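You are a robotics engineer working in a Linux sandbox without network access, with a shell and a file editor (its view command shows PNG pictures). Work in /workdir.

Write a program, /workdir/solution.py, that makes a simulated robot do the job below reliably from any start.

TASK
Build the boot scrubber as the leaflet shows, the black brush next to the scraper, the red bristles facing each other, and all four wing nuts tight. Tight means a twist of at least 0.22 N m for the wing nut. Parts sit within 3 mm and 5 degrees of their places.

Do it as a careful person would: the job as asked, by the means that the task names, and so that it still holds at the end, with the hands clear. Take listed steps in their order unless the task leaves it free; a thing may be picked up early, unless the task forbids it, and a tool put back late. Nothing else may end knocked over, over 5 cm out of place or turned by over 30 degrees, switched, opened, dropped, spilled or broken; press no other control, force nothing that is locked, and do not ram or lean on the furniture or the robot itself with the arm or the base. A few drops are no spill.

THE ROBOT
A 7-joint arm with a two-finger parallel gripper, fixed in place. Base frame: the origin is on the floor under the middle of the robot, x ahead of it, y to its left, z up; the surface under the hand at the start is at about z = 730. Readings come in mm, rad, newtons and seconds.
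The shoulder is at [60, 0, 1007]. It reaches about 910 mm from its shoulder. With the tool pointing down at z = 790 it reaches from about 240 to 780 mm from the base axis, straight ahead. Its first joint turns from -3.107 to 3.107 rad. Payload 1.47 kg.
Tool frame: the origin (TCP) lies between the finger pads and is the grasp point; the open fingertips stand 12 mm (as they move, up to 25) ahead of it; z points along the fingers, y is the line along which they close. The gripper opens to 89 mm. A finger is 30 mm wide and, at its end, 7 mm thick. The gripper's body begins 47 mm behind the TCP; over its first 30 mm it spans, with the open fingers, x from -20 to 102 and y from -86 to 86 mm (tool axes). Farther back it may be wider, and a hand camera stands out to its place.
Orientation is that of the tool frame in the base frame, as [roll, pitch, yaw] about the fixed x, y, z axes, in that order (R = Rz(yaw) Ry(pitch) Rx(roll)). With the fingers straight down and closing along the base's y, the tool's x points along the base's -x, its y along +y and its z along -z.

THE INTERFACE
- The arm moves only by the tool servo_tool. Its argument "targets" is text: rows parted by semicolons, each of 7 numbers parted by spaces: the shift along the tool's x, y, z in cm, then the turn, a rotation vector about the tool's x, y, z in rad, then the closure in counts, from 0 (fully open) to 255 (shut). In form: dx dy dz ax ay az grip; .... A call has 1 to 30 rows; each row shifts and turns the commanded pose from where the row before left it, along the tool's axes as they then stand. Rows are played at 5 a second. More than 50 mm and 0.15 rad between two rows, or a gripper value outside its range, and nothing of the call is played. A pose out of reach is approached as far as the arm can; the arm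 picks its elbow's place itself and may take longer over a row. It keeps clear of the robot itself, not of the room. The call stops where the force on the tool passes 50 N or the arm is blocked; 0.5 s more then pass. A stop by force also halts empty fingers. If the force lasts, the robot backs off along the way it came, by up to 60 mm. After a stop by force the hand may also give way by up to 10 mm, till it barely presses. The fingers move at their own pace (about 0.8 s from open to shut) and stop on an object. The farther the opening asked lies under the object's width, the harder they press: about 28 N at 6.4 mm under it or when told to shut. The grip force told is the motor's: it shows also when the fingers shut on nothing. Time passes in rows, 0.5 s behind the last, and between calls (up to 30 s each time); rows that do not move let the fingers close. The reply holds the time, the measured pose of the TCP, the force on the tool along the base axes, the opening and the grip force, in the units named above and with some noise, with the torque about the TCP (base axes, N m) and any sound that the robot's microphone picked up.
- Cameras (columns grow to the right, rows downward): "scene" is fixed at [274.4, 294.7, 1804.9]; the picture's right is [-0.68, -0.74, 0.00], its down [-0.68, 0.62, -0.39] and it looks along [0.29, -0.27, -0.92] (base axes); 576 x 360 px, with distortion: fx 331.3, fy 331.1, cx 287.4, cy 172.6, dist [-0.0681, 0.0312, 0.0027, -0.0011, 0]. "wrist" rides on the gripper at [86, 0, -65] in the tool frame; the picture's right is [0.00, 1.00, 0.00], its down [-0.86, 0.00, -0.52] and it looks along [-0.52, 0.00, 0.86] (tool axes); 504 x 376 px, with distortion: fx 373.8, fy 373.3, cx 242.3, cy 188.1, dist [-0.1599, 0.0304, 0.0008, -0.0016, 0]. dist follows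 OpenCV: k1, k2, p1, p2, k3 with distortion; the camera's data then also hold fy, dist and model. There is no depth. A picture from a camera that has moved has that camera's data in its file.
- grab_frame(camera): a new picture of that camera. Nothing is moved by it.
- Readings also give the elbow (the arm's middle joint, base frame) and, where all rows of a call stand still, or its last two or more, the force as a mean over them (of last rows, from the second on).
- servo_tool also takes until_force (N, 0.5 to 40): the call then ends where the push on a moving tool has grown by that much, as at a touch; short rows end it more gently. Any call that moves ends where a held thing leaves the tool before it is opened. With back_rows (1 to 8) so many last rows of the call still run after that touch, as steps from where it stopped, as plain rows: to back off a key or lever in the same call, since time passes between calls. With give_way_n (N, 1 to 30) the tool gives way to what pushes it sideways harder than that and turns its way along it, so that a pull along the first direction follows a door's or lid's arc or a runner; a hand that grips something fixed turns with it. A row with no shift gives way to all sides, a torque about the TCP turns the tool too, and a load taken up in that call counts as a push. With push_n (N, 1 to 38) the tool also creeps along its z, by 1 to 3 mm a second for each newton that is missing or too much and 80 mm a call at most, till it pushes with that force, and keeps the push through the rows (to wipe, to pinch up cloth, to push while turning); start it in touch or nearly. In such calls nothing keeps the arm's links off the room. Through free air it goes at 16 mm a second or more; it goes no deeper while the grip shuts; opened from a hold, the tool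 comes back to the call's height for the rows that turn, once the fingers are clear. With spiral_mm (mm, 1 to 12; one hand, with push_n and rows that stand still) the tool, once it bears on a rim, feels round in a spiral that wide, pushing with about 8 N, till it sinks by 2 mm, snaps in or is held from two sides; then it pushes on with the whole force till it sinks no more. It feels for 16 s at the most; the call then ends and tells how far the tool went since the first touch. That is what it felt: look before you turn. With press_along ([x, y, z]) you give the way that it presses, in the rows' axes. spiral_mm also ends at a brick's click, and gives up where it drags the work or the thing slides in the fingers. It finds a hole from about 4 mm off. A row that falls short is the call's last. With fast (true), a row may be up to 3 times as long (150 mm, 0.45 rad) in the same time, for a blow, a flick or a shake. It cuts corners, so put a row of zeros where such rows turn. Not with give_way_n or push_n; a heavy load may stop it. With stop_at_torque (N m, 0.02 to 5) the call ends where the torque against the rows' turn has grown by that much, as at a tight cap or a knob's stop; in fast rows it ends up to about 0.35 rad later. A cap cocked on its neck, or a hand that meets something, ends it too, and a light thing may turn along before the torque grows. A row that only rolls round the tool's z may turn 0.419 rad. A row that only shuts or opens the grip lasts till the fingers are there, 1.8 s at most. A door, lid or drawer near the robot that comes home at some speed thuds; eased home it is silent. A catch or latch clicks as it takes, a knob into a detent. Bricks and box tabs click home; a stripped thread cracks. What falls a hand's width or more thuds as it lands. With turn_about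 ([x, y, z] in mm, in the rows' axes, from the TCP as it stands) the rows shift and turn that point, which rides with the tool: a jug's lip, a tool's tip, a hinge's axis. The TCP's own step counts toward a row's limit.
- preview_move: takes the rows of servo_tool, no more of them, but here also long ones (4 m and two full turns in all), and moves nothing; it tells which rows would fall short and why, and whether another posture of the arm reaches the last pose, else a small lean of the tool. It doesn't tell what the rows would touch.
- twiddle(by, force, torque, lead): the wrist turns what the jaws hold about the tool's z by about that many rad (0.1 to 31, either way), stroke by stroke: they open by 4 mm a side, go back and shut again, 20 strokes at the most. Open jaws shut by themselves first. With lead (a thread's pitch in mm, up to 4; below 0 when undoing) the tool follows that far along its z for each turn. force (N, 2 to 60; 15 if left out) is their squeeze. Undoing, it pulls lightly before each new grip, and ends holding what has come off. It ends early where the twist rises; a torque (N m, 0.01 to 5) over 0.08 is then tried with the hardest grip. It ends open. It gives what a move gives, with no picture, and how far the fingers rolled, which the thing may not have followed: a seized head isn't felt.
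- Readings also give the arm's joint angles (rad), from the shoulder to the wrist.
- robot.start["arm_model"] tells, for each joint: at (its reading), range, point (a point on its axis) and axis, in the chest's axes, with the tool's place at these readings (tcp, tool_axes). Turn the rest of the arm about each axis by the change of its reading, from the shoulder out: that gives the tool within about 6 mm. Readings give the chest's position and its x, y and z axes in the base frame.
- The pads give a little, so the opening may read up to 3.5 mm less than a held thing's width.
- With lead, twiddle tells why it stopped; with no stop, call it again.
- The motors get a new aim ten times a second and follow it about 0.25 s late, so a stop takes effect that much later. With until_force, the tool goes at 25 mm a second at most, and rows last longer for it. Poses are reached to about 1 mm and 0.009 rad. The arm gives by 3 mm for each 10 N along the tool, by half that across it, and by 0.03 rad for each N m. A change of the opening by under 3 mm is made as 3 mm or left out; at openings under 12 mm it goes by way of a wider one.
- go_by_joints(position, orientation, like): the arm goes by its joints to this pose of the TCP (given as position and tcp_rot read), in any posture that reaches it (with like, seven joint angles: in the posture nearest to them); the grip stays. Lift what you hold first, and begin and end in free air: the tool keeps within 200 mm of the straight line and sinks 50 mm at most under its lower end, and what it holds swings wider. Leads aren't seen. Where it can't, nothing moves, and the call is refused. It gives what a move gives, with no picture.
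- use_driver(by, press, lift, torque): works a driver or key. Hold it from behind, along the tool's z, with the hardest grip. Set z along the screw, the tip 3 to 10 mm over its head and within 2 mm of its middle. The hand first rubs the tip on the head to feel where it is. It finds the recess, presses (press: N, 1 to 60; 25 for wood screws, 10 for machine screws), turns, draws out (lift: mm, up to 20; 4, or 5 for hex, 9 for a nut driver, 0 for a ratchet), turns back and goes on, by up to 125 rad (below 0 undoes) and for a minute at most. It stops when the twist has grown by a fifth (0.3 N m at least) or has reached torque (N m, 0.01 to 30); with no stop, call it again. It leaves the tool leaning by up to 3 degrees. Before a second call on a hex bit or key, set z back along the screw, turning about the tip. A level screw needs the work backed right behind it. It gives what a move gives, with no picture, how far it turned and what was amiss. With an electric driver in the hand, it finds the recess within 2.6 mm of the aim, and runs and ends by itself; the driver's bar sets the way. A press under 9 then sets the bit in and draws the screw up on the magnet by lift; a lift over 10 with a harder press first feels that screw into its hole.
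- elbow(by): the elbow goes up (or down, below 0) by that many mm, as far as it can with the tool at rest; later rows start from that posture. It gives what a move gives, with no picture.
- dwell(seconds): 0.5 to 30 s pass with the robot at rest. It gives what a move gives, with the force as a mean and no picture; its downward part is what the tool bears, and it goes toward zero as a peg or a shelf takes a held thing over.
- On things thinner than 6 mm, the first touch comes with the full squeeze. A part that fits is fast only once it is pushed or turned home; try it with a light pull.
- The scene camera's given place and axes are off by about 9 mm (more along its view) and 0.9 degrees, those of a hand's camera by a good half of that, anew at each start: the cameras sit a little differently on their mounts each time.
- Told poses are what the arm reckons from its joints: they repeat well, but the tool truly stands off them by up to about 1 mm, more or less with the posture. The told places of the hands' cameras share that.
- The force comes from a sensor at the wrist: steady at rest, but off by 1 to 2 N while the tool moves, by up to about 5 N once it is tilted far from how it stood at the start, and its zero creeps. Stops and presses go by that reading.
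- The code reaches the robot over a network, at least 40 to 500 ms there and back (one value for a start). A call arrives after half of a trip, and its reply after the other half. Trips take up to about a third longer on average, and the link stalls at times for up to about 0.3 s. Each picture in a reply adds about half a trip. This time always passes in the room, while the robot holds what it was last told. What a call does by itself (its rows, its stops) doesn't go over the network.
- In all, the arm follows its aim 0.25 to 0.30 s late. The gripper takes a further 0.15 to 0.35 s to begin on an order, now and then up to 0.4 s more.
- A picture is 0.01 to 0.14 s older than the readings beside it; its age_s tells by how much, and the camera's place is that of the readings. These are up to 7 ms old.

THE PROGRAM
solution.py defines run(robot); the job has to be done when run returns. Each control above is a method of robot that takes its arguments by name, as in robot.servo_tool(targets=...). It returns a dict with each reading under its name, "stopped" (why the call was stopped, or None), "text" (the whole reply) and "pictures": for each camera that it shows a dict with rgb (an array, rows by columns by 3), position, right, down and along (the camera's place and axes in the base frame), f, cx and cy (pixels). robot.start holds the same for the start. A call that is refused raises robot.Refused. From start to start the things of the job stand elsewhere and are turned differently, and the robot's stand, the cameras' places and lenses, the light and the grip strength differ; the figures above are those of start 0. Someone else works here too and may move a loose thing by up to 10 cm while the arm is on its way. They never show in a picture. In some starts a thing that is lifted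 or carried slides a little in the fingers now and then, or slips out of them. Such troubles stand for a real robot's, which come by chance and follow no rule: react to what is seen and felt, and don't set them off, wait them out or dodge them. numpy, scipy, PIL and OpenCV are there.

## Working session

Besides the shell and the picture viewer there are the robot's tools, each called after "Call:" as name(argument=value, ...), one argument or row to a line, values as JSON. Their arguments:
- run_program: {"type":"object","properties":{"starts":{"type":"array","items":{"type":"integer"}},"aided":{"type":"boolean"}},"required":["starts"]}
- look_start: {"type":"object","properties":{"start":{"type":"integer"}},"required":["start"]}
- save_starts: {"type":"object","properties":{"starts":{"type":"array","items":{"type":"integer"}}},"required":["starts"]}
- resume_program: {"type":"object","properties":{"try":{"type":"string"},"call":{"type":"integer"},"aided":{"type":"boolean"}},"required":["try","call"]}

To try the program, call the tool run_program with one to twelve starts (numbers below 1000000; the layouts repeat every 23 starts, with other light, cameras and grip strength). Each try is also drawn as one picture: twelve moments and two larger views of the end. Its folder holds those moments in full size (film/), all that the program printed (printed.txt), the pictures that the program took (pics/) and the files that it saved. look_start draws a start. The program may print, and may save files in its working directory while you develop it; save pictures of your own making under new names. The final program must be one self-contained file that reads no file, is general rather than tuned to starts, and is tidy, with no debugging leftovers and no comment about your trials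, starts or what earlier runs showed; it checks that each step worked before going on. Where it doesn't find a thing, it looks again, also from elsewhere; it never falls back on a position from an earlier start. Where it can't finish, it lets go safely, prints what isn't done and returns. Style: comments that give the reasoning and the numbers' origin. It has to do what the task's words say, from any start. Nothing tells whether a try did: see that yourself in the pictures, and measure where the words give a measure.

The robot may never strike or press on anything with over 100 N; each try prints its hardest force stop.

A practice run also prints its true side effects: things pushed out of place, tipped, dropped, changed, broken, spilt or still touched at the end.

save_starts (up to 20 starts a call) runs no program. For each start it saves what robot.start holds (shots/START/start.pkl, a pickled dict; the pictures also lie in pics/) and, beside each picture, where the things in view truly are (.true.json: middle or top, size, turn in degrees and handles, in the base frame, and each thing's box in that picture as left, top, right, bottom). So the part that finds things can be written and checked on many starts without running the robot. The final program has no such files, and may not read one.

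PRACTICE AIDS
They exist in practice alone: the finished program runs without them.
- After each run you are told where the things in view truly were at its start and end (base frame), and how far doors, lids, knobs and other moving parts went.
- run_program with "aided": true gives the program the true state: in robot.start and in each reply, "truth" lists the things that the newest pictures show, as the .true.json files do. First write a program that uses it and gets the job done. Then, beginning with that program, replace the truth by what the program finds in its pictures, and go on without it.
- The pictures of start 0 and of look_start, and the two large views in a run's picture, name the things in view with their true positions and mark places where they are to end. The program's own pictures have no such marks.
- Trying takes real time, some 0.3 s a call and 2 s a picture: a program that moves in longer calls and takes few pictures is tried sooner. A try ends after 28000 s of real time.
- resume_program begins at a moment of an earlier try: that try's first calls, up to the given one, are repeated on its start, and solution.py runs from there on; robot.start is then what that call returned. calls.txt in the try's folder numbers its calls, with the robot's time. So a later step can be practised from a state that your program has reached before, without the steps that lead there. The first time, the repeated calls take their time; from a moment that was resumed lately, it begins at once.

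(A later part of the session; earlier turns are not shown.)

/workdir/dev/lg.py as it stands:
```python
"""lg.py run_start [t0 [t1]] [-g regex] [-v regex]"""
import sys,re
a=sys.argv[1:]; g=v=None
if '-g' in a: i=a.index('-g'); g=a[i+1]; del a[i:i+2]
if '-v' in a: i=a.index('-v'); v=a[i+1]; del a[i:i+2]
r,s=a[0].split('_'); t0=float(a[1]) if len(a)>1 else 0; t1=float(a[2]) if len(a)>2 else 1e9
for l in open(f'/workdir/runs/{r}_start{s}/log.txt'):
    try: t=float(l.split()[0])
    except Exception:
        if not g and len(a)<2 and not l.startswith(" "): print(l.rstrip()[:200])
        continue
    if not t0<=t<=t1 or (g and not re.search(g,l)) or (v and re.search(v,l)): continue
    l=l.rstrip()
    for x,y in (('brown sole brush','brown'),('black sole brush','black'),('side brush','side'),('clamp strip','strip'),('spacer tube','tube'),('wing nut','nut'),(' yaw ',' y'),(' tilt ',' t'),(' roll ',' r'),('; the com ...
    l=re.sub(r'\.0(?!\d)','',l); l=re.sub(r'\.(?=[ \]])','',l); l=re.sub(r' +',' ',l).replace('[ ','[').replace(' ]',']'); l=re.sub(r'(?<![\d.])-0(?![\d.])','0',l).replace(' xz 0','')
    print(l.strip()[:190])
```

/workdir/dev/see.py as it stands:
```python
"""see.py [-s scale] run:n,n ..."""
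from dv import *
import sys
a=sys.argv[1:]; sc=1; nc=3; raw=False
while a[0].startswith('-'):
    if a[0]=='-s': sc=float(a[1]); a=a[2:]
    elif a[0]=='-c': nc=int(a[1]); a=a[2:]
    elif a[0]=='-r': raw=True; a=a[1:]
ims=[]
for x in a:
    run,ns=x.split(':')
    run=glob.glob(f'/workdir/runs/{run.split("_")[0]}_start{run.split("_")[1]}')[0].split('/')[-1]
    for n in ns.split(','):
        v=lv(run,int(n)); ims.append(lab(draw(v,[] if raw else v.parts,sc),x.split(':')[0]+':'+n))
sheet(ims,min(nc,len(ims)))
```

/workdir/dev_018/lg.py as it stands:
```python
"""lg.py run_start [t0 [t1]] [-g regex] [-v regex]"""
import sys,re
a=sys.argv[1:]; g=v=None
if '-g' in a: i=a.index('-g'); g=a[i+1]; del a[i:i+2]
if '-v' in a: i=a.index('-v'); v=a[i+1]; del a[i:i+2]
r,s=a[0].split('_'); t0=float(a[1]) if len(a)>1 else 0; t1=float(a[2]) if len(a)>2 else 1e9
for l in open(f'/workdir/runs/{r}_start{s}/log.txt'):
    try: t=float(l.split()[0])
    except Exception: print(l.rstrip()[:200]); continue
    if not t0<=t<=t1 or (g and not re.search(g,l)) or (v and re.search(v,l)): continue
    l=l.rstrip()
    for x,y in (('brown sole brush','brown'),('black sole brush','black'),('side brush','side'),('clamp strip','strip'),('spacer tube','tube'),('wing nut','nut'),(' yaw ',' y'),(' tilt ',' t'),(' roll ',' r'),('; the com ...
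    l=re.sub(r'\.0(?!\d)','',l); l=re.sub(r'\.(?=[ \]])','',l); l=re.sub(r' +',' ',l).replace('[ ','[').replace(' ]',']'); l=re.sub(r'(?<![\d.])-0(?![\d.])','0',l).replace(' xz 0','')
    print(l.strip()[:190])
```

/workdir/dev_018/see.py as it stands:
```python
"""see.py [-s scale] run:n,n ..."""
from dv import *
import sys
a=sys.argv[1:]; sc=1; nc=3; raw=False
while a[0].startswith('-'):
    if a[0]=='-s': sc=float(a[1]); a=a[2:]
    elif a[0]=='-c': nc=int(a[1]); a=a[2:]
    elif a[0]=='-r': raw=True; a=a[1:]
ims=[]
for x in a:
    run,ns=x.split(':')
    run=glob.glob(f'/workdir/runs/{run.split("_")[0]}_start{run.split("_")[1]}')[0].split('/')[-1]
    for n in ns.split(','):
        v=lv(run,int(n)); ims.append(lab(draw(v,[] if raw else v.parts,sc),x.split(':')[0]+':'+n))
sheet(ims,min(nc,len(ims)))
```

Call:
run_program(
  starts=[69,70,72,75,78,81,89,77,74,80],
  aided=true,
)

```text
start 69: the program ran to its end; ended at 1875 s after 866 calls; force stops 0; side effects: none; picture: runs/020_start69/film.png
truly, at the start (base frame, mm): black sole brush middle [802.0, -286.0, 760.0], turned 32.0 degrees; brown sole brush middle [706.0, -309.0, 760.0], turned -90.0 degrees; brown sole brush middle [634.0, -309.0, 760.0], turned -90.0 degrees; mud scraper middle [573.0, -309.0, 766.0], turned -90.0 degrees; side brush middle [698.0, 338.0, 758.0], turned -90.0 degrees; clamp strip middle [698.0, 163.0, 751.0], turned -90.0 degrees; side brush middle [698.0, 246.0, 758.0], turned -90.0 degrees; clamp strip middle [698.0, -181.0, 751.0], turned -90.0 degrees; spacer tube middle [552.0, 324.0, 759.0], turned -169.0 degrees; spacer tube middle [533.0, 290.0, 759.0], turned -90.0 degrees; spacer tube middle [524.0, 27.0, 759.0], turned -95.0 degrees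; spacer tube middle [571.0, 246.0, 759.0], turned -4.0 degrees; wing nut middle [432.0, -208.0, 738.0], turned 16.0 degrees; wing nut middle [483.0, -239.0, 739.0], turned 168.0 degrees; wing nut middle [449.0, -323.0, 738.0], turned 27.0 degrees; wing nut middle [467.0, -380.0, 738.0], turned -81.0 degrees
truly, at the end (base frame, mm): black sole brush middle [623.0, -8.0, 767.0], turned -90.0 degrees; brown sole brush middle [747.0, -9.0, 767.0], turned -90.0 degrees; brown sole brush middle [685.0, -9.0, 767.0], turned -90.0 degrees; mud scraper middle [575.0, -8.0, 773.0], turned -90.0 degrees; side brush middle [686.0, -87.0, 801.0], turned 90.0 degrees; clamp strip middle [685.0, 84.0, 820.0], turned -90.0 degrees; side brush middle [686.0, 70.0, 801.0], turned -90.0 degrees; clamp strip middle [686.0, -100.0, 819.0], turned -90.0 degrees; spacer tube middle [753.0, -101.0, 766.0], turned 156.0 degrees; spacer tube middle [617.0, -100.0, 766.0], turned -130.0 degrees; spacer tube middle [617.0, 83.0, 766.0], turned -72.0 degrees; spacer tube middle [753.0, 84.0, 766.0], turned -29.0 degrees; wing nut middle [617.0, -101.0, 831.0], turned 132.0 degrees; wing nut middle [403.0, 10.0, 737.0], turned 85.0 degrees; wing nut middle [617.0, 83.0, 832.0], turned 107.0 degrees; wing nut middle [753.0, -101.0, 831.0], turned 130.0 degrees
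Not finished: a wing nut could not be built in. Not built in: 1 x wing nut.

start 70: the program ran to its end; ended at 1335 s after 628 calls; force stops 0; side effects: none; picture: runs/020_start70/film.png
truly, at the start (base frame, mm): black sole brush middle [778.0, -359.0, 760.0], turned -90.0 degrees; brown sole brush middle [706.0, -359.0, 760.0], turned -90.0 degrees; brown sole brush middle [634.0, -359.0, 760.0], turned -90.0 degrees; mud scraper middle [573.0, -359.0, 766.0], turned -90.0 degrees; side brush middle [698.0, 288.0, 758.0], turned -90.0 degrees; clamp strip middle [698.0, 113.0, 751.0], turned -90.0 degrees; side brush middle [726.0, 206.0, 758.0], turned -90.0 degrees; clamp strip middle [698.0, -231.0, 751.0], turned -90.0 degrees; spacer tube middle [592.0, 359.0, 739.0], turned -7.0 degrees; spacer tube middle [459.0, 306.0, 739.0], turned -80.0 degrees; spacer tube middle [576.0, 223.0, 759.0], turned -116.0 degrees; spacer tube middle [465.0, 173.0, 748.0], turned -105.0 degrees; wing nut middle [477.0, -111.0, 738.0], turned -40.0 degrees; wing nut middle [445.0, -269.0, 738.0], turned -138.0 degrees; wing nut middle [454.0, -341.0, 738.0], turned 82.0 degrees; wing nut middle [500.0, -421.0, 749.0], turned -41.0 degrees
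truly, at the end (base frame, mm): black sole brush middle [623.0, -59.0, 767.0], turned 90.0 degrees; brown sole brush middle [747.0, -59.0, 767.0], turned -90.0 degrees; brown sole brush middle [685.0, -58.0, 767.0], turned 90.0 degrees; mud scraper middle [575.0, -58.0, 773.0], turned 90.0 degrees; side brush middle [685.0, -137.0, 801.0], turned 90.0 degrees; clamp strip middle [685.0, 33.0, 819.0], turned -90.0 degrees; side brush middle [685.0, 20.0, 801.0], turned -90.0 degrees; clamp strip middle [685.0, -151.0, 819.0], turned -90.0 degrees; spacer tube middle [752.0, -151.0, 766.0], turned -104.0 degrees; spacer tube middle [616.0, -151.0, 766.0], turned -120.0 degrees; spacer tube middle [752.0, 33.0, 766.0], turned -141.0 degrees; spacer tube middle [617.0, 33.0, 766.0], turned -136.0 degrees; wing nut middle [617.0, 33.0, 831.0], turned 139.0 degrees; wing nut middle [616.0, -151.0, 831.0], turned 119.0 degrees; wing nut middle [753.0, 33.0, 831.0], turned 141.0 degrees; wing nut middle [752.0, -151.0, 831.0], turned 116.0 degrees
The boot scrubber is built, and its four wing nuts are tight.

start 72: the program ran to its end; ended at 1709 s after 913 calls; force stops 0; side effects: none; picture: runs/020_start72/film.png
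truly, at the start (base frame, mm): black sole brush middle [778.0, -409.0, 760.0], turned -90.0 degrees; brown sole brush middle [706.0, -409.0, 760.0], turned -90.0 degrees; brown sole brush middle [634.0, -409.0, 760.0], turned -90.0 degrees; mud scraper middle [573.0, -409.0, 766.0], turned -90.0 degrees; side brush middle [698.0, 238.0, 758.0], turned -90.0 degrees; clamp strip middle [698.0, 63.0, 751.0], turned -90.0 degrees; side brush middle [698.0, 146.0, 758.0], turned -90.0 degrees; clamp strip middle [698.0, -281.0, 751.0], turned -90.0 degrees; spacer tube middle [499.0, 268.0, 759.0], turned 24.0 degrees; spacer tube middle [465.0, 236.0, 739.0], turned -97.0 degrees; spacer tube middle [444.0, 124.0, 748.0], turned 2.0 degrees; spacer tube middle [435.0, -45.0, 748.0], turned -12.0 degrees; wing nut middle [456.0, -370.0, 738.0], turned 111.0 degrees; wing nut middle [538.0, -385.0, 749.0], turned 65.0 degrees; wing nut middle [425.0, -422.0, 738.0], turned -27.0 degrees; wing nut middle [518.0, -468.0, 751.0], turned -90.0 degrees
truly, at the end (base frame, mm): black sole brush middle [623.0, -108.0, 767.0], turned -90.0 degrees; brown sole brush middle [747.0, -109.0, 767.0], turned -90.0 degrees; brown sole brush middle [685.0, -108.0, 767.0], turned 90.0 degrees; mud scraper middle [575.0, -109.0, 773.0], turned -90.0 degrees; side brush middle [685.0, -187.0, 801.0], turned 90.0 degrees; clamp strip middle [685.0, -16.0, 819.0], turned 90.0 degrees; side brush middle [685.0, -31.0, 801.0], turned -90.0 degrees; clamp strip middle [684.0, -201.0, 819.0], turned -90.0 degrees; spacer tube middle [752.0, -16.0, 766.0], turned -14.0 degrees; spacer tube middle [753.0, -200.0, 766.0], turned 146.0 degrees; spacer tube middle [616.0, -17.0, 766.0],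 turned -21.0 degrees; spacer tube middle [617.0, -200.0, 766.0], turned -48.0 degrees; wing nut middle [616.0, -17.0, 831.0], turned 151.0 degrees; wing nut middle [448.0, 31.0, 737.0], turned -75.0 degrees; wing nut middle [752.0, -16.0, 831.0], turned 146.0 degrees; wing nut middle [617.0, -201.0, 831.0], turned -52.0 degrees
Not finished: a wing nut could not be built in. Not built in: 1 x wing nut.

start 75: the program ran to its end; ended at 1314 s after 609 calls; force stops 0; side effects: none; picture: runs/020_start75/film.png
truly, at the start (base frame, mm): black sole brush middle [779.0, -393.0, 760.0], turned -87.0 degrees; brown sole brush middle [706.0, -359.0, 760.0], turned -90.0 degrees; brown sole brush middle [634.0, -359.0, 760.0], turned -90.0 degrees; mud scraper middle [573.0, -359.0, 766.0], turned -90.0 degrees; side brush middle [698.0, 288.0, 758.0], turned -90.0 degrees; clamp strip middle [698.0, 113.0, 751.0], turned -90.0 degrees; side brush middle [698.0, 196.0, 758.0], turned -90.0 degrees; clamp strip middle [698.0, -231.0, 751.0], turned -90.0 degrees; spacer tube middle [546.0, 257.0, 759.0], turned -147.0 degrees; spacer tube middle [466.0, 264.0, 739.0], turned 75.0 degrees; spacer tube middle [483.0, -14.0, 748.0], turned 45.0 degrees; spacer tube middle [456.0, 85.0, 748.0], turned 48.0 degrees; wing nut middle [472.0, -199.0, 738.0], turned -180.0 degrees; wing nut middle [458.0, -316.0, 738.0], turned 80.0 degrees; wing nut middle [466.0, -359.0, 738.0], turned 1.0 degrees; wing nut middle [518.0, -418.0, 751.0], turned -90.0 degrees
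truly, at the end (base frame, mm): black sole brush middle [623.0, -58.0, 767.0], turned -90.0 degrees; brown sole brush middle [747.0, -59.0, 767.0], turned -90.0 degrees; brown sole brush middle [685.0, -59.0, 767.0], turned -90.0 degrees; mud scraper middle [575.0, -58.0, 773.0], turned -90.0 degrees; side brush middle [685.0, -137.0, 801.0], turned 90.0 degrees; clamp strip middle [686.0, 33.0, 819.0], turned -90.0 degrees; side brush middle [686.0, 20.0, 801.0], turned -90.0 degrees; clamp strip middle [686.0, -151.0, 819.0], turned -90.0 degrees; spacer tube middle [753.0, 33.0, 766.0], turned -166.0 degrees; spacer tube middle [752.0, -151.0, 766.0], turned -58.0 degrees; spacer tube middle [617.0, -151.0, 766.0], turned 35.0 degrees; spacer tube middle [617.0, 33.0, 766.0], turned 29.0 degrees; wing nut middle [617.0, 33.0, 831.0], turned 139.0 degrees; wing nut middle [753.0, 33.0, 831.0], turned 139.0 degrees; wing nut middle [753.0, -151.0, 831.0], turned 125.0 degrees; wing nut middle [617.0, -151.0, 831.0], turned -56.0 degrees
The boot scrubber is built, and its four wing nuts are tight.

start 78: the program ran to its end; ended at 1238 s after 588 calls; force stops 0; side effects: none; picture: runs/020_start78/film.png
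truly, at the start (base frame, mm): black sole brush middle [799.0, -347.0, 760.0], turned 53.0 degrees; brown sole brush middle [706.0, -309.0, 760.0], turned -90.0 degrees; brown sole brush middle [634.0, -309.0, 760.0], turned -90.0 degrees; mud scraper middle [573.0, -309.0, 766.0], turned -90.0 degrees; side brush middle [698.0, 338.0, 758.0], turned -90.0 degrees; clamp strip middle [698.0, 163.0, 751.0], turned -90.0 degrees; side brush middle [698.0, 246.0, 758.0], turned -90.0 degrees; clamp strip middle [698.0, -181.0, 751.0], turned -90.0 degrees; spacer tube middle [511.0, 332.0, 759.0], turned 81.0 degrees; spacer tube middle [573.0, 410.0, 739.0], turned 169.0 degrees; spacer tube middle [460.0, 258.0, 748.0], turned -136.0 degrees; spacer tube middle [459.0, 127.0, 748.0], turned -85.0 degrees; wing nut middle [434.0, -181.0, 738.0], turned -173.0 degrees; wing nut middle [470.0, -266.0, 738.0], turned 124.0 degrees; wing nut middle [433.0, -337.0, 738.0], turned -35.0 degrees; wing nut middle [518.0, -368.0, 751.0], turned -90.0 degrees
truly, at the end (base frame, mm): black sole brush middle [623.0, -9.0, 767.0], turned -90.0 degrees; brown sole brush middle [747.0, -8.0, 767.0], turned -90.0 degrees; brown sole brush middle [685.0, -8.0, 767.0], turned 90.0 degrees; mud scraper middle [575.0, -8.0, 773.0], turned -90.0 degrees; side brush middle [686.0, -87.0, 801.0], turned 90.0 degrees; clamp strip middle [686.0, 84.0, 819.0], turned -90.0 degrees; side brush middle [686.0, 70.0, 801.0], turned -90.0 degrees; clamp strip middle [685.0, -101.0, 819.0], turned -90.0 degrees; spacer tube middle [753.0, 83.0, 766.0], turned 53.0 degrees; spacer tube middle [752.0, -101.0, 766.0], turned 157.0 degrees; spacer tube middle [617.0, -100.0, 766.0], turned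 -173.0 degrees; spacer tube middle [617.0, 83.0, 766.0], turned -94.0 degrees; wing nut middle [617.0, 83.0, 831.0], turned 157.0 degrees; wing nut middle [753.0, -101.0, 831.0], turned 119.0 degrees; wing nut middle [753.0, 83.0, 831.0], turned -131.0 degrees; wing nut middle [617.0, -101.0, 831.0], turned -57.0 degrees
The boot scrubber is built, and its four wing nuts are tight.

start 81: the program ran to its end; ended at 1131 s after 586 calls; force stops 0; side effects: none; picture: runs/020_start81/film.png
truly, at the start (base frame, mm): black sole brush middle [812.0, -343.0, 760.0], turned -89.0 degrees; brown sole brush middle [706.0, -359.0, 760.0], turned -90.0 degrees; brown sole brush middle [634.0, -359.0, 760.0], turned -90.0 degrees; mud scraper middle [573.0, -359.0, 766.0], turned -90.0 degrees; side brush middle [707.0, 313.0, 758.0], turned -97.0 degrees; clamp strip middle [698.0, 113.0, 751.0], turned -90.0 degrees; side brush middle [698.0, 196.0, 758.0], turned -90.0 degrees; clamp strip middle [698.0, -231.0, 751.0], turned -90.0 degrees; spacer tube middle [565.0, 287.0, 759.0], turned 103.0 degrees; spacer tube middle [557.0, 355.0, 739.0], turned 10.0 degrees; spacer tube middle [530.0, 54.0, 759.0], turned -34.0 degrees; spacer tube middle [512.0, -8.0, 759.0], turned -122.0 degrees; wing nut middle [507.0, -137.0, 749.0], turned 141.0 degrees; wing nut middle [444.0, -218.0, 738.0], turned 61.0 degrees; wing nut middle [518.0, -350.0, 751.0], turned -90.0 degrees; wing nut middle [482.0, -396.0, 739.0], turned -173.0 degrees
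truly, at the end (base frame, mm): black sole brush middle [623.0, -58.0, 767.0], turned -90.0 degrees; brown sole brush middle [747.0, -59.0, 767.0], turned -90.0 degrees; brown sole brush middle [685.0, -58.0, 767.0], turned -90.0 degrees; mud scraper middle [575.0, -59.0, 773.0], turned -90.0 degrees; side brush middle [685.0, -137.0, 801.0], turned 90.0 degrees; clamp strip middle [686.0, 33.0, 819.0], turned -90.0 degrees; side brush middle [685.0, 20.0, 801.0], turned -90.0 degrees; clamp strip middle [685.0, -151.0, 819.0], turned -90.0 degrees; spacer tube middle [753.0, 33.0, 766.0], turned 67.0 degrees; spacer tube middle [752.0, -151.0, 766.0], turned -108.0 degrees; spacer tube middle [617.0, -150.0, 766.0], turned -87.0 degrees; spacer tube middle [617.0, 34.0, 766.0], turned -118.0 degrees; wing nut middle [753.0, -151.0, 831.0], turned -27.0 degrees; wing nut middle [617.0, 33.0, 831.0], turned 137.0 degrees; wing nut middle [617.0, -151.0, 831.0], turned -65.0 degrees; wing nut middle [753.0, 33.0, 831.0], turned -43.0 degrees
The boot scrubber is built, and its four wing nuts are tight.

start 89: the program ran to its end; ended at 1 s after 1 calls; force stops 0; side effects: none; picture: runs/020_start89/film.png
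truly, at the start (base frame, mm): black sole brush middle [778.0, -309.0, 760.0], turned -90.0 degrees; brown sole brush middle [706.0, -309.0, 760.0], turned -90.0 degrees; brown sole brush middle [634.0, -309.0, 760.0], turned -90.0 degrees; mud scraper middle [573.0, -309.0, 766.0], turned -90.0 degrees; side brush middle [698.0, 338.0, 758.0], turned -90.0 degrees; clamp strip middle [698.0, 163.0, 751.0], turned -90.0 degrees; side brush middle [698.0, 246.0, 758.0], turned -90.0 degrees; clamp strip middle [698.0, -181.0, 751.0], turned -90.0 degrees; spacer tube middle [548.0, 407.0, 739.0], turned 1.0 degrees; spacer tube middle [533.0, 290.0, 759.0], turned -90.0 degrees; spacer tube middle [568.0, 249.0, 759.0], turned 27.0 degrees; spacer tube middle [519.0, 119.0, 759.0], turned 37.0 degrees; wing nut middle [547.0, -184.0, 749.0], turned 18.0 degrees; wing nut middle [518.0, -232.0, 751.0], turned -90.0 degrees; wing nut middle [436.0, -255.0, 738.0], turned -137.0 degrees; wing nut middle [506.0, -366.0, 749.0], turned -21.0 degrees
truly, at the end (base frame, mm): black sole brush middle [778.0, -309.0, 760.0], turned -90.0 degrees; brown sole brush middle [706.0, -309.0, 760.0], turned -90.0 degrees; brown sole brush middle [634.0, -309.0, 760.0], turned -90.0 degrees; mud scraper middle [573.0, -309.0, 766.0], turned -90.0 degrees; side brush middle [698.0, 338.0, 758.0], turned -90.0 degrees; clamp strip middle [698.0, 163.0, 751.0], turned -90.0 degrees; side brush middle [698.0, 246.0, 758.0], turned -90.0 degrees; clamp strip middle [698.0, -181.0, 751.0], turned -90.0 degrees; spacer tube middle [548.0, 407.0, 739.0], turned 1.0 degrees; spacer tube middle [533.0, 290.0, 759.0], turned -90.0 degrees; spacer tube middle [568.0, 249.0, 759.0],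 turned 27.0 degrees; spacer tube middle [519.0, 119.0, 759.0], turned 37.0 degrees; wing nut middle [547.0, -184.0, 749.0], turned 18.0 degrees; wing nut middle [518.0, -232.0, 751.0], turned -90.0 degrees; wing nut middle [436.0, -255.0, 738.0], turned -137.0 degrees; wing nut middle [506.0, -366.0, 749.0], turned -21.0 degrees
Not finished: the base was not found. Not built in: 2 x brown sole brush, 1 x black sole brush, 1 x scraper, 4 x spacer tube, 2 x side brush, 2 x clamp strip, 4 x wing nut.

start 77: the program ran to its end; ended at 1392 s after 701 calls; force stops 0; side effects: none; picture: runs/020_start77/film.png
truly, at the start (base frame, mm): black sole brush middle [831.0, -184.0, 755.0], turned -93.0 degrees; brown sole brush middle [706.0, -159.0, 760.0], turned -90.0 degrees; brown sole brush middle [634.0, -159.0, 760.0], turned -90.0 degrees; mud scraper middle [573.0, -159.0, 766.0], turned -90.0 degrees; side brush middle [698.0, 488.0, 758.0], turned -90.0 degrees; clamp strip middle [698.0, 313.0, 751.0], turned -90.0 degrees; side brush middle [659.0, 398.0, 758.0], turned -101.0 degrees; clamp strip middle [698.0, -31.0, 751.0], turned -90.0 degrees; spacer tube middle [574.0, 471.0, 759.0], turned 12.0 degrees; spacer tube middle [468.0, 500.0, 739.0], turned 100.0 degrees; spacer tube middle [466.0, 232.0, 739.0], turned 92.0 degrees; spacer tube middle [494.0, 300.0, 759.0], turned 146.0 degrees; wing nut middle [473.0, 3.0, 738.0], turned 120.0 degrees; wing nut middle [544.0, -48.0, 749.0], turned -20.0 degrees; wing nut middle [484.0, -165.0, 740.0], turned -81.0 degrees; wing nut middle [475.0, -212.0, 738.0], turned -14.0 degrees
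truly, at the end (base frame, mm): black sole brush middle [623.0, 141.0, 767.0], turned -90.0 degrees; brown sole brush middle [747.0, 141.0, 767.0], turned -90.0 degrees; brown sole brush middle [685.0, 142.0, 767.0], turned 90.0 degrees; mud scraper middle [574.0, 141.0, 773.0], turned -90.0 degrees; side brush middle [685.0, 62.0, 801.0], turned 90.0 degrees; clamp strip middle [685.0, 234.0, 819.0], turned -90.0 degrees; side brush middle [685.0, 219.0, 801.0], turned -90.0 degrees; clamp strip middle [685.0, 50.0, 819.0], turned -90.0 degrees; spacer tube middle [617.0, 50.0, 766.0], turned -48.0 degrees; spacer tube middle [752.0, 49.0, 766.0], turned 122.0 degrees; wing nut middle [313.0, -95.0, 738.0], turned 122.0 degrees; wing nut middle [617.0, 233.0, 831.0], turned 174.0 degrees; wing nut middle [752.0, 49.0, 831.0], turned 180.0 degrees; wing nut middle [616.0, 49.0, 831.0], turned 176.0 degrees; duster middle [583.0, -400.0, 747.0], its own corners [[651.0, -499.0, 731.0], [566.0, -483.0, 752.0], [517.0, -285.0, 731.0], [656.0, -419.0, 749.0]], 33% lying open; boot scrubber job board middle [653.0, 141.0, 742.0], turned -90.0 degrees
Not finished: a wing nut could not be built in. Not built in: 1 x wing nut.

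start 74: the program ran to its end; ended at 737 s after 380 calls; force stops 0; side effects: none; picture: runs/020_start74/film.png
truly, at the start (base frame, mm): black sole brush middle [789.0, -338.0, 760.0], turned -118.0 degrees; brown sole brush middle [706.0, -359.0, 760.0], turned -90.0 degrees; brown sole brush middle [634.0, -359.0, 760.0], turned -90.0 degrees; mud scraper middle [573.0, -359.0, 766.0], turned -90.0 degrees; side brush middle [698.0, 287.0, 758.0], turned -90.0 degrees; clamp strip middle [698.0, 113.0, 751.0], turned -90.0 degrees; side brush middle [698.0, 195.0, 758.0], turned -90.0 degrees; clamp strip middle [698.0, -231.0, 751.0], turned -90.0 degrees; spacer tube middle [578.0, 257.0, 759.0], turned 92.0 degrees; spacer tube middle [533.0, 240.0, 759.0], turned -90.0 degrees; spacer tube middle [434.0, 104.0, 748.0], turned 15.0 degrees; spacer tube middle [498.0, 7.0, 759.0], turned -155.0 degrees; wing nut middle [522.0, -134.0, 749.0], turned -180.0 degrees; wing nut middle [474.0, -234.0, 737.0], turned -117.0 degrees; wing nut middle [528.0, -377.0, 749.0], turned -121.0 degrees; wing nut middle [442.0, -401.0, 738.0], turned -67.0 degrees
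truly, at the end (base frame, mm): black sole brush middle [624.0, -59.0, 767.0], turned -90.0 degrees; brown sole brush middle [748.0, -59.0, 767.0], turned -90.0 degrees; brown sole brush middle [686.0, -59.0, 767.0], turned 90.0 degrees; mud scraper middle [575.0, -59.0, 773.0], turned -90.0 degrees; side brush middle [647.0, 193.0, 758.0], turned 109.0 degrees; clamp strip middle [686.0, 33.0, 819.0], turned 90.0 degrees; side brush middle [686.0, 19.0, 801.0], turned -90.0 degrees; clamp strip middle [684.0, -151.0, 785.0], turned 90.0 degrees; spacer tube middle [753.0, -151.0, 766.0], turned 58.0 degrees; spacer tube middle [753.0, 32.0, 766.0], turned -116.0 degrees; spacer tube middle [618.0, 33.0, 766.0], turned -2.0 degrees; spacer tube middle [617.0, -151.0, 766.0], turned -179.0 degrees; wing nut middle [524.0, -134.0, 749.0], turned -180.0 degrees; wing nut middle [474.0, -234.0, 737.0], turned -117.0 degrees; wing nut middle [529.0, -374.0, 749.0], turned -121.0 degrees; wing nut middle [442.0, -401.0, 738.0], turned -67.0 degrees
Not finished: no loose clamp strip was found. Not built in: 1 x clamp strip, 4 x wing nut.

start 80: the program ran to its end; ended at 1639 s after 886 calls; force stops 0; side effects: none; picture: runs/020_start80/film.png
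truly, at the start (base frame, mm): black sole brush middle [778.0, -309.0, 760.0], turned -90.0 degrees; brown sole brush middle [706.0, -309.0, 760.0], turned -90.0 degrees; brown sole brush middle [634.0, -309.0, 760.0], turned -90.0 degrees; mud scraper middle [573.0, -309.0, 766.0], turned -90.0 degrees; side brush middle [698.0, 338.0, 758.0], turned -90.0 degrees; clamp strip middle [698.0, 163.0, 751.0], turned -90.0 degrees; side brush middle [698.0, 246.0, 758.0], turned -90.0 degrees; clamp strip middle [698.0, -181.0, 751.0], turned -90.0 degrees; spacer tube middle [484.0, 408.0, 739.0], turned -177.0 degrees; spacer tube middle [533.0, 290.0, 759.0], turned -90.0 degrees; spacer tube middle [521.0, 25.0, 759.0], turned 79.0 degrees; spacer tube middle [432.0, 275.0, 748.0], turned -19.0 degrees; wing nut middle [497.0, -135.0, 749.0], turned -39.0 degrees; wing nut middle [434.0, -172.0, 738.0], turned 76.0 degrees; wing nut middle [454.0, -266.0, 738.0], turned -95.0 degrees; wing nut middle [431.0, -367.0, 738.0], turned 129.0 degrees
truly, at the end (base frame, mm): black sole brush middle [623.0, -9.0, 767.0], turned 90.0 degrees; brown sole brush middle [747.0, -8.0, 767.0], turned -90.0 degrees; brown sole brush middle [685.0, -9.0, 767.0], turned -90.0 degrees; mud scraper middle [575.0, -9.0, 773.0], turned -90.0 degrees; side brush middle [686.0, -88.0, 801.0], turned 90.0 degrees; clamp strip middle [686.0, 83.0, 819.0], turned -90.0 degrees; side brush middle [686.0, 69.0, 801.0], turned -90.0 degrees; clamp strip middle [686.0, -101.0, 819.0], turned -90.0 degrees; spacer tube middle [753.0, -101.0, 766.0], turned 49.0 degrees; spacer tube middle [753.0, 83.0, 766.0], turned -108.0 degrees; spacer tube middle [617.0, -101.0, 766.0], turned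 67.0 degrees; spacer tube middle [617.0, 83.0, 766.0], turned -47.0 degrees; wing nut middle [617.0, -101.0, 831.0], turned -49.0 degrees; wing nut middle [425.0, -7.0, 738.0], turned 79.0 degrees; wing nut middle [617.0, 83.0, 831.0], turned 164.0 degrees; wing nut middle [447.0, -251.0, 740.0], turned 129.0 degrees
Not finished: a wing nut could not be built in. Not built in: 2 x wing nut.
```

```bash
cd /workdir/dev; cat /workdir/runs/020_start89/log.txt | cut -c1-200 | head; cat /workdir/runs/020_start89/trace.txt | cut -c1-250; python3 lg.py 020_74 330 740 -g 'TROUBLE|refused|SOUND|DOUBT|touch|astray|NOT|checked|fetch|plan|pressed|lowered|too high|not conf' | cut -c1-170 | head -50
```

```text
   0.0 TROUBLE no clear way was found
   0.0 TROUBLE no clear way was found
   0.0 TROUBLE no clear way was found
   0.0 Traceback (most recent call last):
  File "solution.py", line 2015, in run
    job.build()
    ~~~~~~~~~^^
  File "solution.py", line 2001, in build
    self.persist(lambda: self.scene, lambda: self.survey(self.find_base()), 3, "the base was not found")
    ~~~~~~~~~~~~^^^^^^^^^^^^^^^^^^^^^^^^^^^^^^^^^^^^^^^^^^^^^^^^^^^^^^^^^^^^^^^^^^^^^^^^^^^^^^^^^^^^^^^^
1 1.0 servo_tool 1 {} [461.2, -40.0, 982.3] f [0.1, 0.0, 0.0] t [0.0, 0.01, 0.0] w 88.9 0.0 q [1.42, 1.08, -2.01, 2.15, 0.92, 1.62, 2.27]  []
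335.6 pressed 0 0.59 f [-0.5 0.6 1.1]
335.6 fetch side [696.5 287.1 758.9] y180 t0 call 186
342.6 plan final y-180 t0 r0 w 57 75 cost 0 -> [684.3 -150.8 784.8] y0 t0 r0
360.5 lowered [0.3 -0.8 28.8] drop -0.12 f [1.6 -0.1 -1.3] stopped
364.9 astray [0.2 11.9 1.9] [-4.5 12.4 4.4] 2 {} False
367.5 astray [0 12.2 0] [-1 0.9 0.1] 10 {'until_force': 10} True
367.5 pressed 0 -0.56 f [-1 0.9 0.1]
367.5 fetch strip [696.9 113.7 752.6] y0 t0 call 203
369.3 astray [0.4 11.5 0] [0.1 0.4 -1] 2 {} False
372.2 not confirmed 43 strip [696.9 113.7 752.6] y0 t0 [0.09 0.09] | [698 113 751] y-90 t0
372.2 TROUBLE it is not where it was
374.4 fetch strip [697.2 -230.9 752.6] y0 t0 call 208
378.3 not confirmed 44 strip [697.2 -230.9 752.6] y0 t0 [0.07 0.07] | [698 -231 753] y-90 t1
378.3 TROUBLE it is not where it was
387.8 fetch strip [697.9 119.3 743.2] y0 t0 call 218
387.8 TROUBLE the hand cannot get at it
387.8 fetch strip [696.8 -232.2 752] y0 t0 call 218
394.5 not confirmed 48 strip [696.8 -232.2 752] y0 t0 [0.09 0.09] | [698 -231 753] y-89 t2
394.5 TROUBLE it is not where it was
396.6 fetch strip [697.9 119.3 743.2] y0 t0 call 222
405.3 not confirmed 50 strip [697.9 119.3 743.2] y0 t0 [0.47 0.8] | [698 113 751] y-90 t0
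405.3 TROUBLE it is not where it was
405.3 fetch strip [696.6 113.1 752] y0 t0 call 227
415.5 plan final y-180 t0 r-8 w 28 46 cost 32 -> [683.8 33.2 818.8] y0 t0 r-8
433 lowered [0.2 0 5.9] drop 5.34 f [-0.1 0.5 -0.6]
439.3 pressed 0 0.15 f [-0.7 0.1 1.4]
446.6 fetch strip [698 -237.5 743.2] y1 t0 call 250
446.6 TROUBLE the hand cannot get at it
446.6 fetch strip [698 -237.5 743.2] y1 t0 call 250
461.5 plan final y-179 t0 r8 w 28 46 cost 32 -> [684.2 -150.8 818.8] y0 t0 r8
478.6 lowered [0 -0.7 7] drop 5.73 f [0 0.4 -0.7]
485.6 pressed 0 -12.12 f [0.4 0.2 0]
485.6 TROUBLE it does not sit in its place
497.1 base checked 0.92 [-0.1 0.1 0 0 0 0]
497.1 fetch strip [684.3 -151.5 827.3] y-180 t0 call 279
502.9 not confirmed 64 strip [684.3 -151.5 827.3] y-180 t0 [0.09 0] | [684 -151 785] y90 t0
502.9 TROUBLE it is not where it was
```

```bash
cd /workdir/dev; python3 lg.py 020_69 900 1900 -g 'TROUBLE|SOUND|DOUBT|touch|astray|NOT|checked|fetch|plan|lowered|too high|not conf' | cut -c1-150 | head -70
```

```text
906.1 fetch nut [420.4 -278.4 738.3] y21 t90 xz 17 call 397
915.2 plan stage y-70 t0 r0 w 37.79 49.79 cost 30 grounded -> [447.9 -190.4 732.4] y49 t76 r0
926.1 SOUND ['heard: thud']
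931.1 in hand 68 DOUBT [0 0 0] [] w 28.4 nut [449.2 -188.3 953.5] y157 t15 xz 5 | [452 -204 738] y-16 t98
932.4 TROUBLE a move was stopped (row 1: the held thing left the tool)
935.2 fetch nut [467.3 -379.2 739.9] y98 t80 xz -2 call 412
947.8 plan stage y-172 t0 r0 w 39.6 51.6 cost 30 -> [447.4 -269.6 732.4] y28 t75 r0
975.1 fetch nut [450.1 -267.8 740.6] y119 t0 call 430
986.2 plan final y-62 t3 r0 w 3 18 cost 6 -> [754.3 -99.5 828.3] y-15 t3 r0
1002.7 lowered [-0.3 -0.6 0.5] drop 0 f [0.3 -1 -0.7] stopped
1116 fetch nut [453.3 -206.5 737.6] y-16 t113 xz -8 call 478
1126.3 plan stage y-109 t0 r0 w 39.6 51.6 cost 30 grounded -> [441.6 -144 742] y-29 t0 r0
1151.1 fetch nut [449.7 -148.7 737.3] y-119 t120 call 495
1158.8 plan stage y-29 t0 r0 w 39.6 51.6 cost 34.5 grounded -> [440.4 -66.9 742] y-9 t0 r0
1183.4 fetch nut [449 -68.2 737] y81 t120 call 511
1189.3 plan stage y-8 t0 r0 w 39.55 51.55 cost 30 grounded -> [440.1 -6.8 742.3] y-8 t0 r0
1213.8 fetch nut [448.6 -8.3 736.9] y82 t119 xz -3 call 527
1220.3 plan stage y-7 t0 r0 w 39.58 51.58 cost 30 grounded -> [395.2 9.7 742.1] y13 t0 r0
1245 fetch nut [404.5 11.2 737.1] y103 t119 xz -2 call 543
1253 plan stage y12 t0 r0 w 39.6 51.6 cost 30 grounded -> [440.2 -27 741.9] y-8 t0 r0
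1276.7 fetch nut [449.6 -28.7 737.3] y-98 t119 call 559
1282.9 plan stage y-9 t0 r0 w 39.59 51.59 cost 30 grounded -> [395.2 -7 742.1] y-9 t0 r0
1307.2 fetch nut [404.6 -8.1 737.2] y-99 t119 xz 2 call 575
1315.6 plan stage y-11 t0 r0 w 39.6 51.6 cost 30 grounded -> [440.1 30.2 742] y9 t0 r0
1339.5 fetch nut [449.2 31.3 736.9] y-82 t120 xz -1 call 591
1345.5 plan stage y11 t0 r0 w 39.55 51.55 cost 30 grounded -> [395.1 10 742.5] y11 t0 r0
1369.4 fetch nut [404.2 11.3 737.4] y102 t119 xz -3 call 607
1377.7 plan stage y10 t0 r0 w 39.6 51.6 cost 30 grounded -> [440.1 10.1 741.9] y10 t0 r0
1400.5 fetch nut [449.5 12 736.7] y100 t119 call 623
1407.2 plan stage y12 t0 r0 w 39.6 51.6 cost 30 grounded -> [395.1 -7.1 741.9] y-8 t0 r0
1431.8 fetch nut [404.6 -8.2 737.1] y82 t119 xz -1 call 639
1439.9 plan stage y-6 t0 r0 w 39.56 51.56 cost 30 grounded -> [440.2 29.7 742.4] y14 t0 r0
1463.8 fetch nut [449.3 32.1 737.1] y103 t120 xz -2 call 655
1470.3 plan stage y13 t0 r0 w 39.6 51.6 cost 30 grounded -> [395 12.7 741.9] y-7 t0 r0
1495 fetch nut [404.6 11.7 737.1] y83 t119 xz -1 call 671
1503.5 plan stage y-7 t0 r0 w 39.59 51.59 cost 30 grounded -> [440.2 -27.2 742] y-7 t0 r0
1527.2 fetch nut [449.7 -28.3 737.1] y-97 t120 xz 1 call 687
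1535.5 plan stage y-7 t0 r0 w 39.59 51.59 cost 30 grounded -> [395.1 -7.4 742] y-7 t0 r0
1559 fetch nut [404.9 -8.3 736.9] y83 t119 xz -1 call 703
1566.7 plan stage y-5 t0 r0 w 39.53 51.53 cost 30 grounded -> [440.2 29.6 742.6] y15 t0 r0
1590.3 fetch nut [448.7 31.8 737.7] y105 t120 xz -3 call 719
1597 plan stage y11 t0 r0 w 39.6 51.6 cost 30 grounded -> [395.1 9.7 741.9] y11 t0 r0
1621.6 fetch nut [405 11.8 737] y101 t119 call 735
1630.2 plan stage y15 t0 r0 w 39.57 51.57 cost 30 grounded -> [440.1 -27.3 742.2] y-5 t0 r0
1654.1 fetch nut [448.8 -28.1 736.9] y85 t119 xz -2 call 751
1662 plan stage y-6 t0 r0 w 39.6 51.6 cost 30 grounded -> [395.1 -7.6 741.9] y-6 t0 r0
1686.2 fetch nut [404.6 -8.7 737] y84 t119 call 767
1694.1 plan stage y-4 t0 r0 w 39.58 51.58 cost 30 grounded -> [440.2 29.3 742.1] y16 t0 r0
1718.7 fetch nut [449.2 31.3 736.9] y106 t119 xz -2 call 783
1725 plan stage y16 t0 r0 w 39.59 51.59 cost 30 grounded -> [395 12.3 742] y-4 t0 r0
1749.7 fetch nut [404.6 11.3 737.2] y86 t120 xz -1 call 799
1757.6 plan stage y-5 t0 r0 w 39.6 51.6 cost 30 grounded -> [440.1 -27.5 742] y-5 t0 r0
1781.1 fetch nut [449.1 -28.8 736.7] y85 t119 call 815
1787 plan stage y-4 t0 r0 w 39.6 51.6 cost 30 grounded -> [395 -7.7 741.9] y-4 t0 r0
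1811.1 fetch nut [404.4 -8.5 737] y86 t119 xz -1 call 831
1819.4 plan stage y-5 t0 r0 w 39.6 51.6 cost 30 grounded -> [440 32.4 742] y-5 t0 r0
1829.8 astray [1.5 0.4 2] [-0.2 2 4.3] 1 {} False
1843.6 fetch nut [449.3 31.5 736.5] y85 t119 call 847
1849.7 plan stage y-2 t0 r0 w 39.55 51.55 cost 30 grounded -> [395 12.1 742.3] y-2 t0 r0
```

```bash
cd /workdir/dev; for r in 72 77 80; do echo == $r; python3 lg.py 020_$r 400 1900 -g 'TROUBLE|SOUND|DOUBT|touch|NOT|checked|fetch nut|plan stage|too high|not conf' | cut -c1-110 | awk '/fetch/{n++} n<=17' | grep -v "^[0-9.]* plan stage.*t7[0-9] r-\?[0-9]$" | tail -22; done
```

```text
== 72
1129.9 plan stage y-5 t0 r0 w 39.59 51.59 cost 30 grounded -> [392.4 -8.9 742.1] y-5 t0 r0
1157 plan stage y-7 t0 r0 w 39.59 51.59 cost 30 grounded -> [437.5 -8.6 742.2] y-7 t0 r0
1181.7 plan stage y-7 t0 r0 w 39.6 51.6 cost 30 grounded -> [392.4 11.3 742] y-7 t0 r0
1209 plan stage y-8 t0 r0 w 39.6 51.6 cost 30 grounded -> [437.6 -28.5 742.1] y-8 t0 r0
1234.4 plan stage y-9 t0 r0 w 39.58 51.58 cost 30 grounded -> [392.5 -8.6 742.2] y-9 t0 r0
1261.4 plan stage y-9 t0 r0 w 39.6 51.6 cost 30 grounded -> [437.5 28.5 742.1] y11 t0 r0
1286.9 plan stage y12 t0 r0 w 39.59 51.59 cost 30 grounded -> [392.5 8.4 742.1] y12 t0 r0
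1314.4 plan stage y13 t0 r0 w 39.6 51.6 cost 30 grounded -> [437.5 -28.6 742.1] y-7 t0 r0
1339.5 plan stage y-8 t0 r0 w 39.58 51.58 cost 30 grounded -> [392.4 -8.7 742] y-8 t0 r0
1367.8 plan stage y-7 t0 r0 w 39.6 51.6 cost 30 grounded -> [437.6 28.3 742.1] y13 t0 r0
1394.6 plan stage y13 t0 r0 w 39.59 51.59 cost 30 grounded -> [392.4 11.3 742.1] y-7 t0 r0
1422.3 plan stage y-8 t0 r0 w 39.59 51.59 cost 30 grounded -> [437.5 -28.6 742] y-8 t0 r0
1447.2 plan stage y-8 t0 r0 w 39.57 51.57 cost 30 grounded -> [392.3 -8.7 741.9] y-8 t0 r0
1474.5 plan stage y-8 t0 r0 w 39.59 51.59 cost 30 grounded -> [437.5 28.2 742.2] y12 t0 r0
1500.1 plan stage y12 t0 r0 w 39.6 51.6 cost 30 grounded -> [392.4 11.3 742] y-8 t0 r0
1528.9 plan stage y-5 t0 r0 w 39.6 51.6 cost 30 grounded -> [437.5 -29 742.2] y-5 t0 r0
1554.2 plan stage y-6 t0 r0 w 39.57 51.57 cost 30 grounded -> [392.3 -9.2 742.1] y-6 t0 r0
1581.3 plan stage y-5 t0 r0 w 39.6 51.6 cost 30 grounded -> [437.4 31 742.1] y-5 t0 r0
1606.5 plan stage y-5 t0 r0 w 39.59 51.59 cost 30 grounded -> [392.3 10.8 742] y-5 t0 r0
1633.9 plan stage y-4 t0 r0 w 39.6 51.6 cost 30 grounded -> [437.5 -29 742] y-4 t0 r0
1659.3 plan stage y-5 t0 r0 w 39.6 51.6 cost 30 grounded -> [392.4 -9.1 742] y-5 t0 r0
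1686.8 plan stage y-7 t0 r0 w 39.6 51.6 cost 30 grounded -> [437.6 28.1 742.1] y13 t0 r0
== 77
1169.5 SOUND ['heard: thud']
1172.2 TROUBLE a move was stopped (the held thing left the tool)
1178.4 TROUBLE the hand cannot get at it
1189.6 TROUBLE the hand cannot get at it
1202 TROUBLE the hand cannot get at it
1214.8 TROUBLE the hand cannot get at it
1222.4 TROUBLE the hand cannot get at it
1233 TROUBLE the hand cannot get at it
1244.3 TROUBLE the hand cannot get at it
1256.7 TROUBLE the hand cannot get at it
1263 TROUBLE the hand cannot get at it
1274 TROUBLE the hand cannot get at it
1285.1 TROUBLE the hand cannot get at it
1297.9 TROUBLE the hand cannot get at it
1305.1 TROUBLE the hand cannot get at it
1316.6 TROUBLE the hand cannot get at it
1329.3 TROUBLE the hand cannot get at it
1342.4 TROUBLE the hand cannot get at it
1349.4 TROUBLE the hand cannot get at it
1360.6 TROUBLE the hand cannot get at it
1372.6 TROUBLE the hand cannot get at it
1385.2 TROUBLE the hand cannot get at it
== 80
1052.5 plan stage y-8 t0 r0 w 39.59 51.59 cost 30 grounded -> [440.2 28.3 742] y12 t0 r0
1080.2 plan stage y13 t0 r0 w 39.58 51.58 cost 30 grounded -> [395 11.3 741.8] y-7 t0 r0
1107.9 plan stage y-7 t0 r0 w 39.6 51.6 cost 30 grounded -> [440.1 -28.7 741.9] y-7 t0 r0
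1135.6 plan stage y-7 t0 r0 w 39.58 51.58 cost 30 grounded -> [395.1 -8.8 742] y-7 t0 r0
1164 plan stage y-7 t0 r0 w 39.57 51.57 cost 30 grounded -> [440.1 28.2 742] y13 t0 r0
1190.1 plan stage y13 t0 r0 w 39.57 51.57 cost 30 grounded -> [395.2 8.2 742.1] y13 t0 r0
1218.3 plan stage y13 t0 r0 w 39.59 51.59 cost 30 grounded -> [440.2 -28.7 742] y-7 t0 r0
1243.6 plan stage y-7 t0 r0 w 39.58 51.58 cost 30 grounded -> [395.1 -8.7 742] y-7 t0 r0
1272 plan stage y-5 t0 r0 w 39.49 51.49 cost 30 grounded -> [440.2 28.1 742.9] y15 t0 r0
1298.3 plan stage y12 t0 r0 w 39.57 51.57 cost 30 grounded -> [395.1 8.3 742.1] y12 t0 r0
1325.4 plan stage y12 t0 r0 w 39.59 51.59 cost 30 grounded -> [440.2 -28.6 741.9] y-8 t0 r0
1350.5 plan stage y-9 t0 r0 w 39.6 51.6 cost 30 grounded -> [395.2 -8.6 741.9] y-9 t0 r0
1378.1 plan stage y-9 t0 r0 w 39.6 51.6 cost 30 grounded -> [440.1 28.4 741.9] y11 t0 r0
1403.5 plan stage y12 t0 r0 w 39.59 51.59 cost 30 grounded -> [395.2 8.3 742] y12 t0 r0
1433 plan stage y12 t0 r0 w 39.6 51.6 cost 30 grounded -> [440.2 -28.5 741.9] y-8 t0 r0
1460.5 plan stage y-8 t0 r0 w 39.59 51.59 cost 30 grounded -> [395.2 -8.6 741.9] y-8 t0 r0
1490.4 plan stage y-7 t0 r0 w 39.6 51.6 cost 30 grounded -> [440.2 28.1 741.9] y13 t0 r0
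1517.2 plan stage y14 t0 r0 w 39.59 51.59 cost 30 grounded -> [395.1 11.1 742] y-6 t0 r0
1545.2 plan stage y-7 t0 r0 w 39.6 51.6 cost 30 grounded -> [440.2 -28.7 741.9] y-7 t0 r0
1570.3 plan stage y-8 t0 r0 w 39.6 51.6 cost 30 grounded -> [395.1 -8.8 741.9] y-8 t0 r0
1598.5 plan stage y-8 t0 r0 w 39.6 51.6 cost 30 grounded -> [440.2 28.2 742] y12 t0 r0
1608.8 TROUBLE a move was stopped (row 5: the held thing left the tool)
```

```bash
cd /workdir/dev; python3 lg.py 020_74 335 373 | cut -c1-170; awk '$2>352 && $2<370' /workdir/runs/020_start74/trace.txt | cut -c1-200; python3 see.py -s 1 -c 3 020_74:41,42,43,44,45,48
```

```text
335.6 pressed 0 0.59 f [-0.5 0.6 1.1]
335.6 fetch side [696.5 287.1 758.9] y180 t0 call 186
342.6 seen 41 side [696.1 287.3 758.9] y-180 t0 [0.9 0.9] | [698 287 758] y-90 t0
342.6 plan final y-180 t0 r0 w 57 75 cost 0 -> [684.3 -150.8 784.8] y0 t0 r0
347.8 grip 56.7 off [-0.8 -0.5 0.1] f [-0.4 0.2 0.3]
353.2 in hand 42 [-0.6 0.1 -0.1] [42 0.87] w 56.7 side [683.5 -137.5 879.2] y0 t0 | [684 -138 878] y90 t1
360.5 lowered [0.3 -0.8 28.8] drop -0.12 f [1.6 -0.1 -1.3] stopped
364.9 astray [0.2 11.9 1.9] [-4.5 12.4 4.4] 2 {} False
367.5 astray [0 12.2 0] [-1 0.9 0.1] 10 {'until_force': 10} True
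367.5 pressed 0 -0.56 f [-1 0.9 0.1]
367.5 fetch strip [696.9 113.7 752.6] y0 t0 call 203
369.3 astray [0.4 11.5 0] [0.1 0.4 -1] 2 {} False
372.2 not confirmed 43 strip [696.9 113.7 752.6] y0 t0 [0.09 0.09] | [698 113 751] y-90 t0
372.2 TROUBLE it is not where it was
194 353.2 go_by_joints  {} [684.7, -137.4, 894.1] f [0.1, 0.3, -1.2] t [-0.04, 0.03, -0.01] w 56.7 25.3 q [-0.23, 0.65, 0.01, 1.34, -0.01, 1.15, -0.22]  []
196 354.4 servo_tool 1 {} [685.3, -137.4, 883.4] f [0.2, 0.2, -0.9] t [-0.02, 0.03, -0.01] w 56.7 25.9 q [-0.22, 0.66, 0.01, 1.35, -0.01, 1.13, -0.22]  []
197 355.6 servo_tool 3 {'until_force': 5} [685.1, -137.5, 870.5] f [-0.2, 0.3, -1.2] t [-0.04, -0.01, 0.0] w 56.7 25.8 q [-0.22, 0.67, 0.01, 1.37, -0.01, 1.1, -0.22]  []
198 358.3 servo_tool 10 {'until_force': 3} [685.2, -137.6, 861.4] f [0.2, 0.3, -1.3] t [-0.03, 0.04, -0.01] w 56.7 25.8 q [-0.22, 0.68, 0.01, 1.38, -0.01, 1.08, -0.22]  []
199 360.5 servo_tool 11 {'until_force': 14} [685.7, -138.0, 845.8] f [1.6, -0.1, -1.3] t [-0.05, -0.17, -0.01] w 56.7 25.7 q [-0.22, 0.7, 0.01, 1.4, -0.01, 1.04, -0.22] stopped in row 8: the force on 
200 361.8 servo_tool 1 {} [684.9, -137.5, 846.0] f [0.2, 0.3, 0.2] t [-0.04, 0.04, -0.01] w 65.3 0.2 q [-0.22, 0.7, 0.01, 1.4, -0.01, 1.04, -0.22]  []
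201 362.6 servo_tool 1 {} [685.6, -137.1, 856.6] f [0.3, 0.3, -0.1] t [-0.04, 0.05, -0.01] w 65.3 0.1 q [-0.22, 0.69, 0.01, 1.39, -0.01, 1.07, -0.21]  []
202 364.9 servo_tool 2 {} [685.7, -138.6, 855.9] f [-4.5, 12.4, 4.4] t [0.32, 0.04, -0.31] w 57.2 25.7 q [-0.24, 0.69, 0.02, 1.38, 0.01, 1.07, -0.23]  []
203 367.5 servo_tool 10 {'until_force': 10} [685.5, -138.3, 841.4] f [-1.0, 0.9, 0.1] t [-0.02, -0.04, -0.05] w 57.2 25.6 q [-0.23, 0.71, 0.02, 1.4, 0.0, 1.04, -0.23] stopped in row 10: the force on t
204 369.3 servo_tool 2 {} [685.9, -139.0, 886.1] f [0.1, 0.4, -1.0] t [-0.04, 0.01, -0.01] w 57.2 25.8 q [-0.23, 0.66, 0.02, 1.34, 0.0, 1.14, -0.23]  []
```

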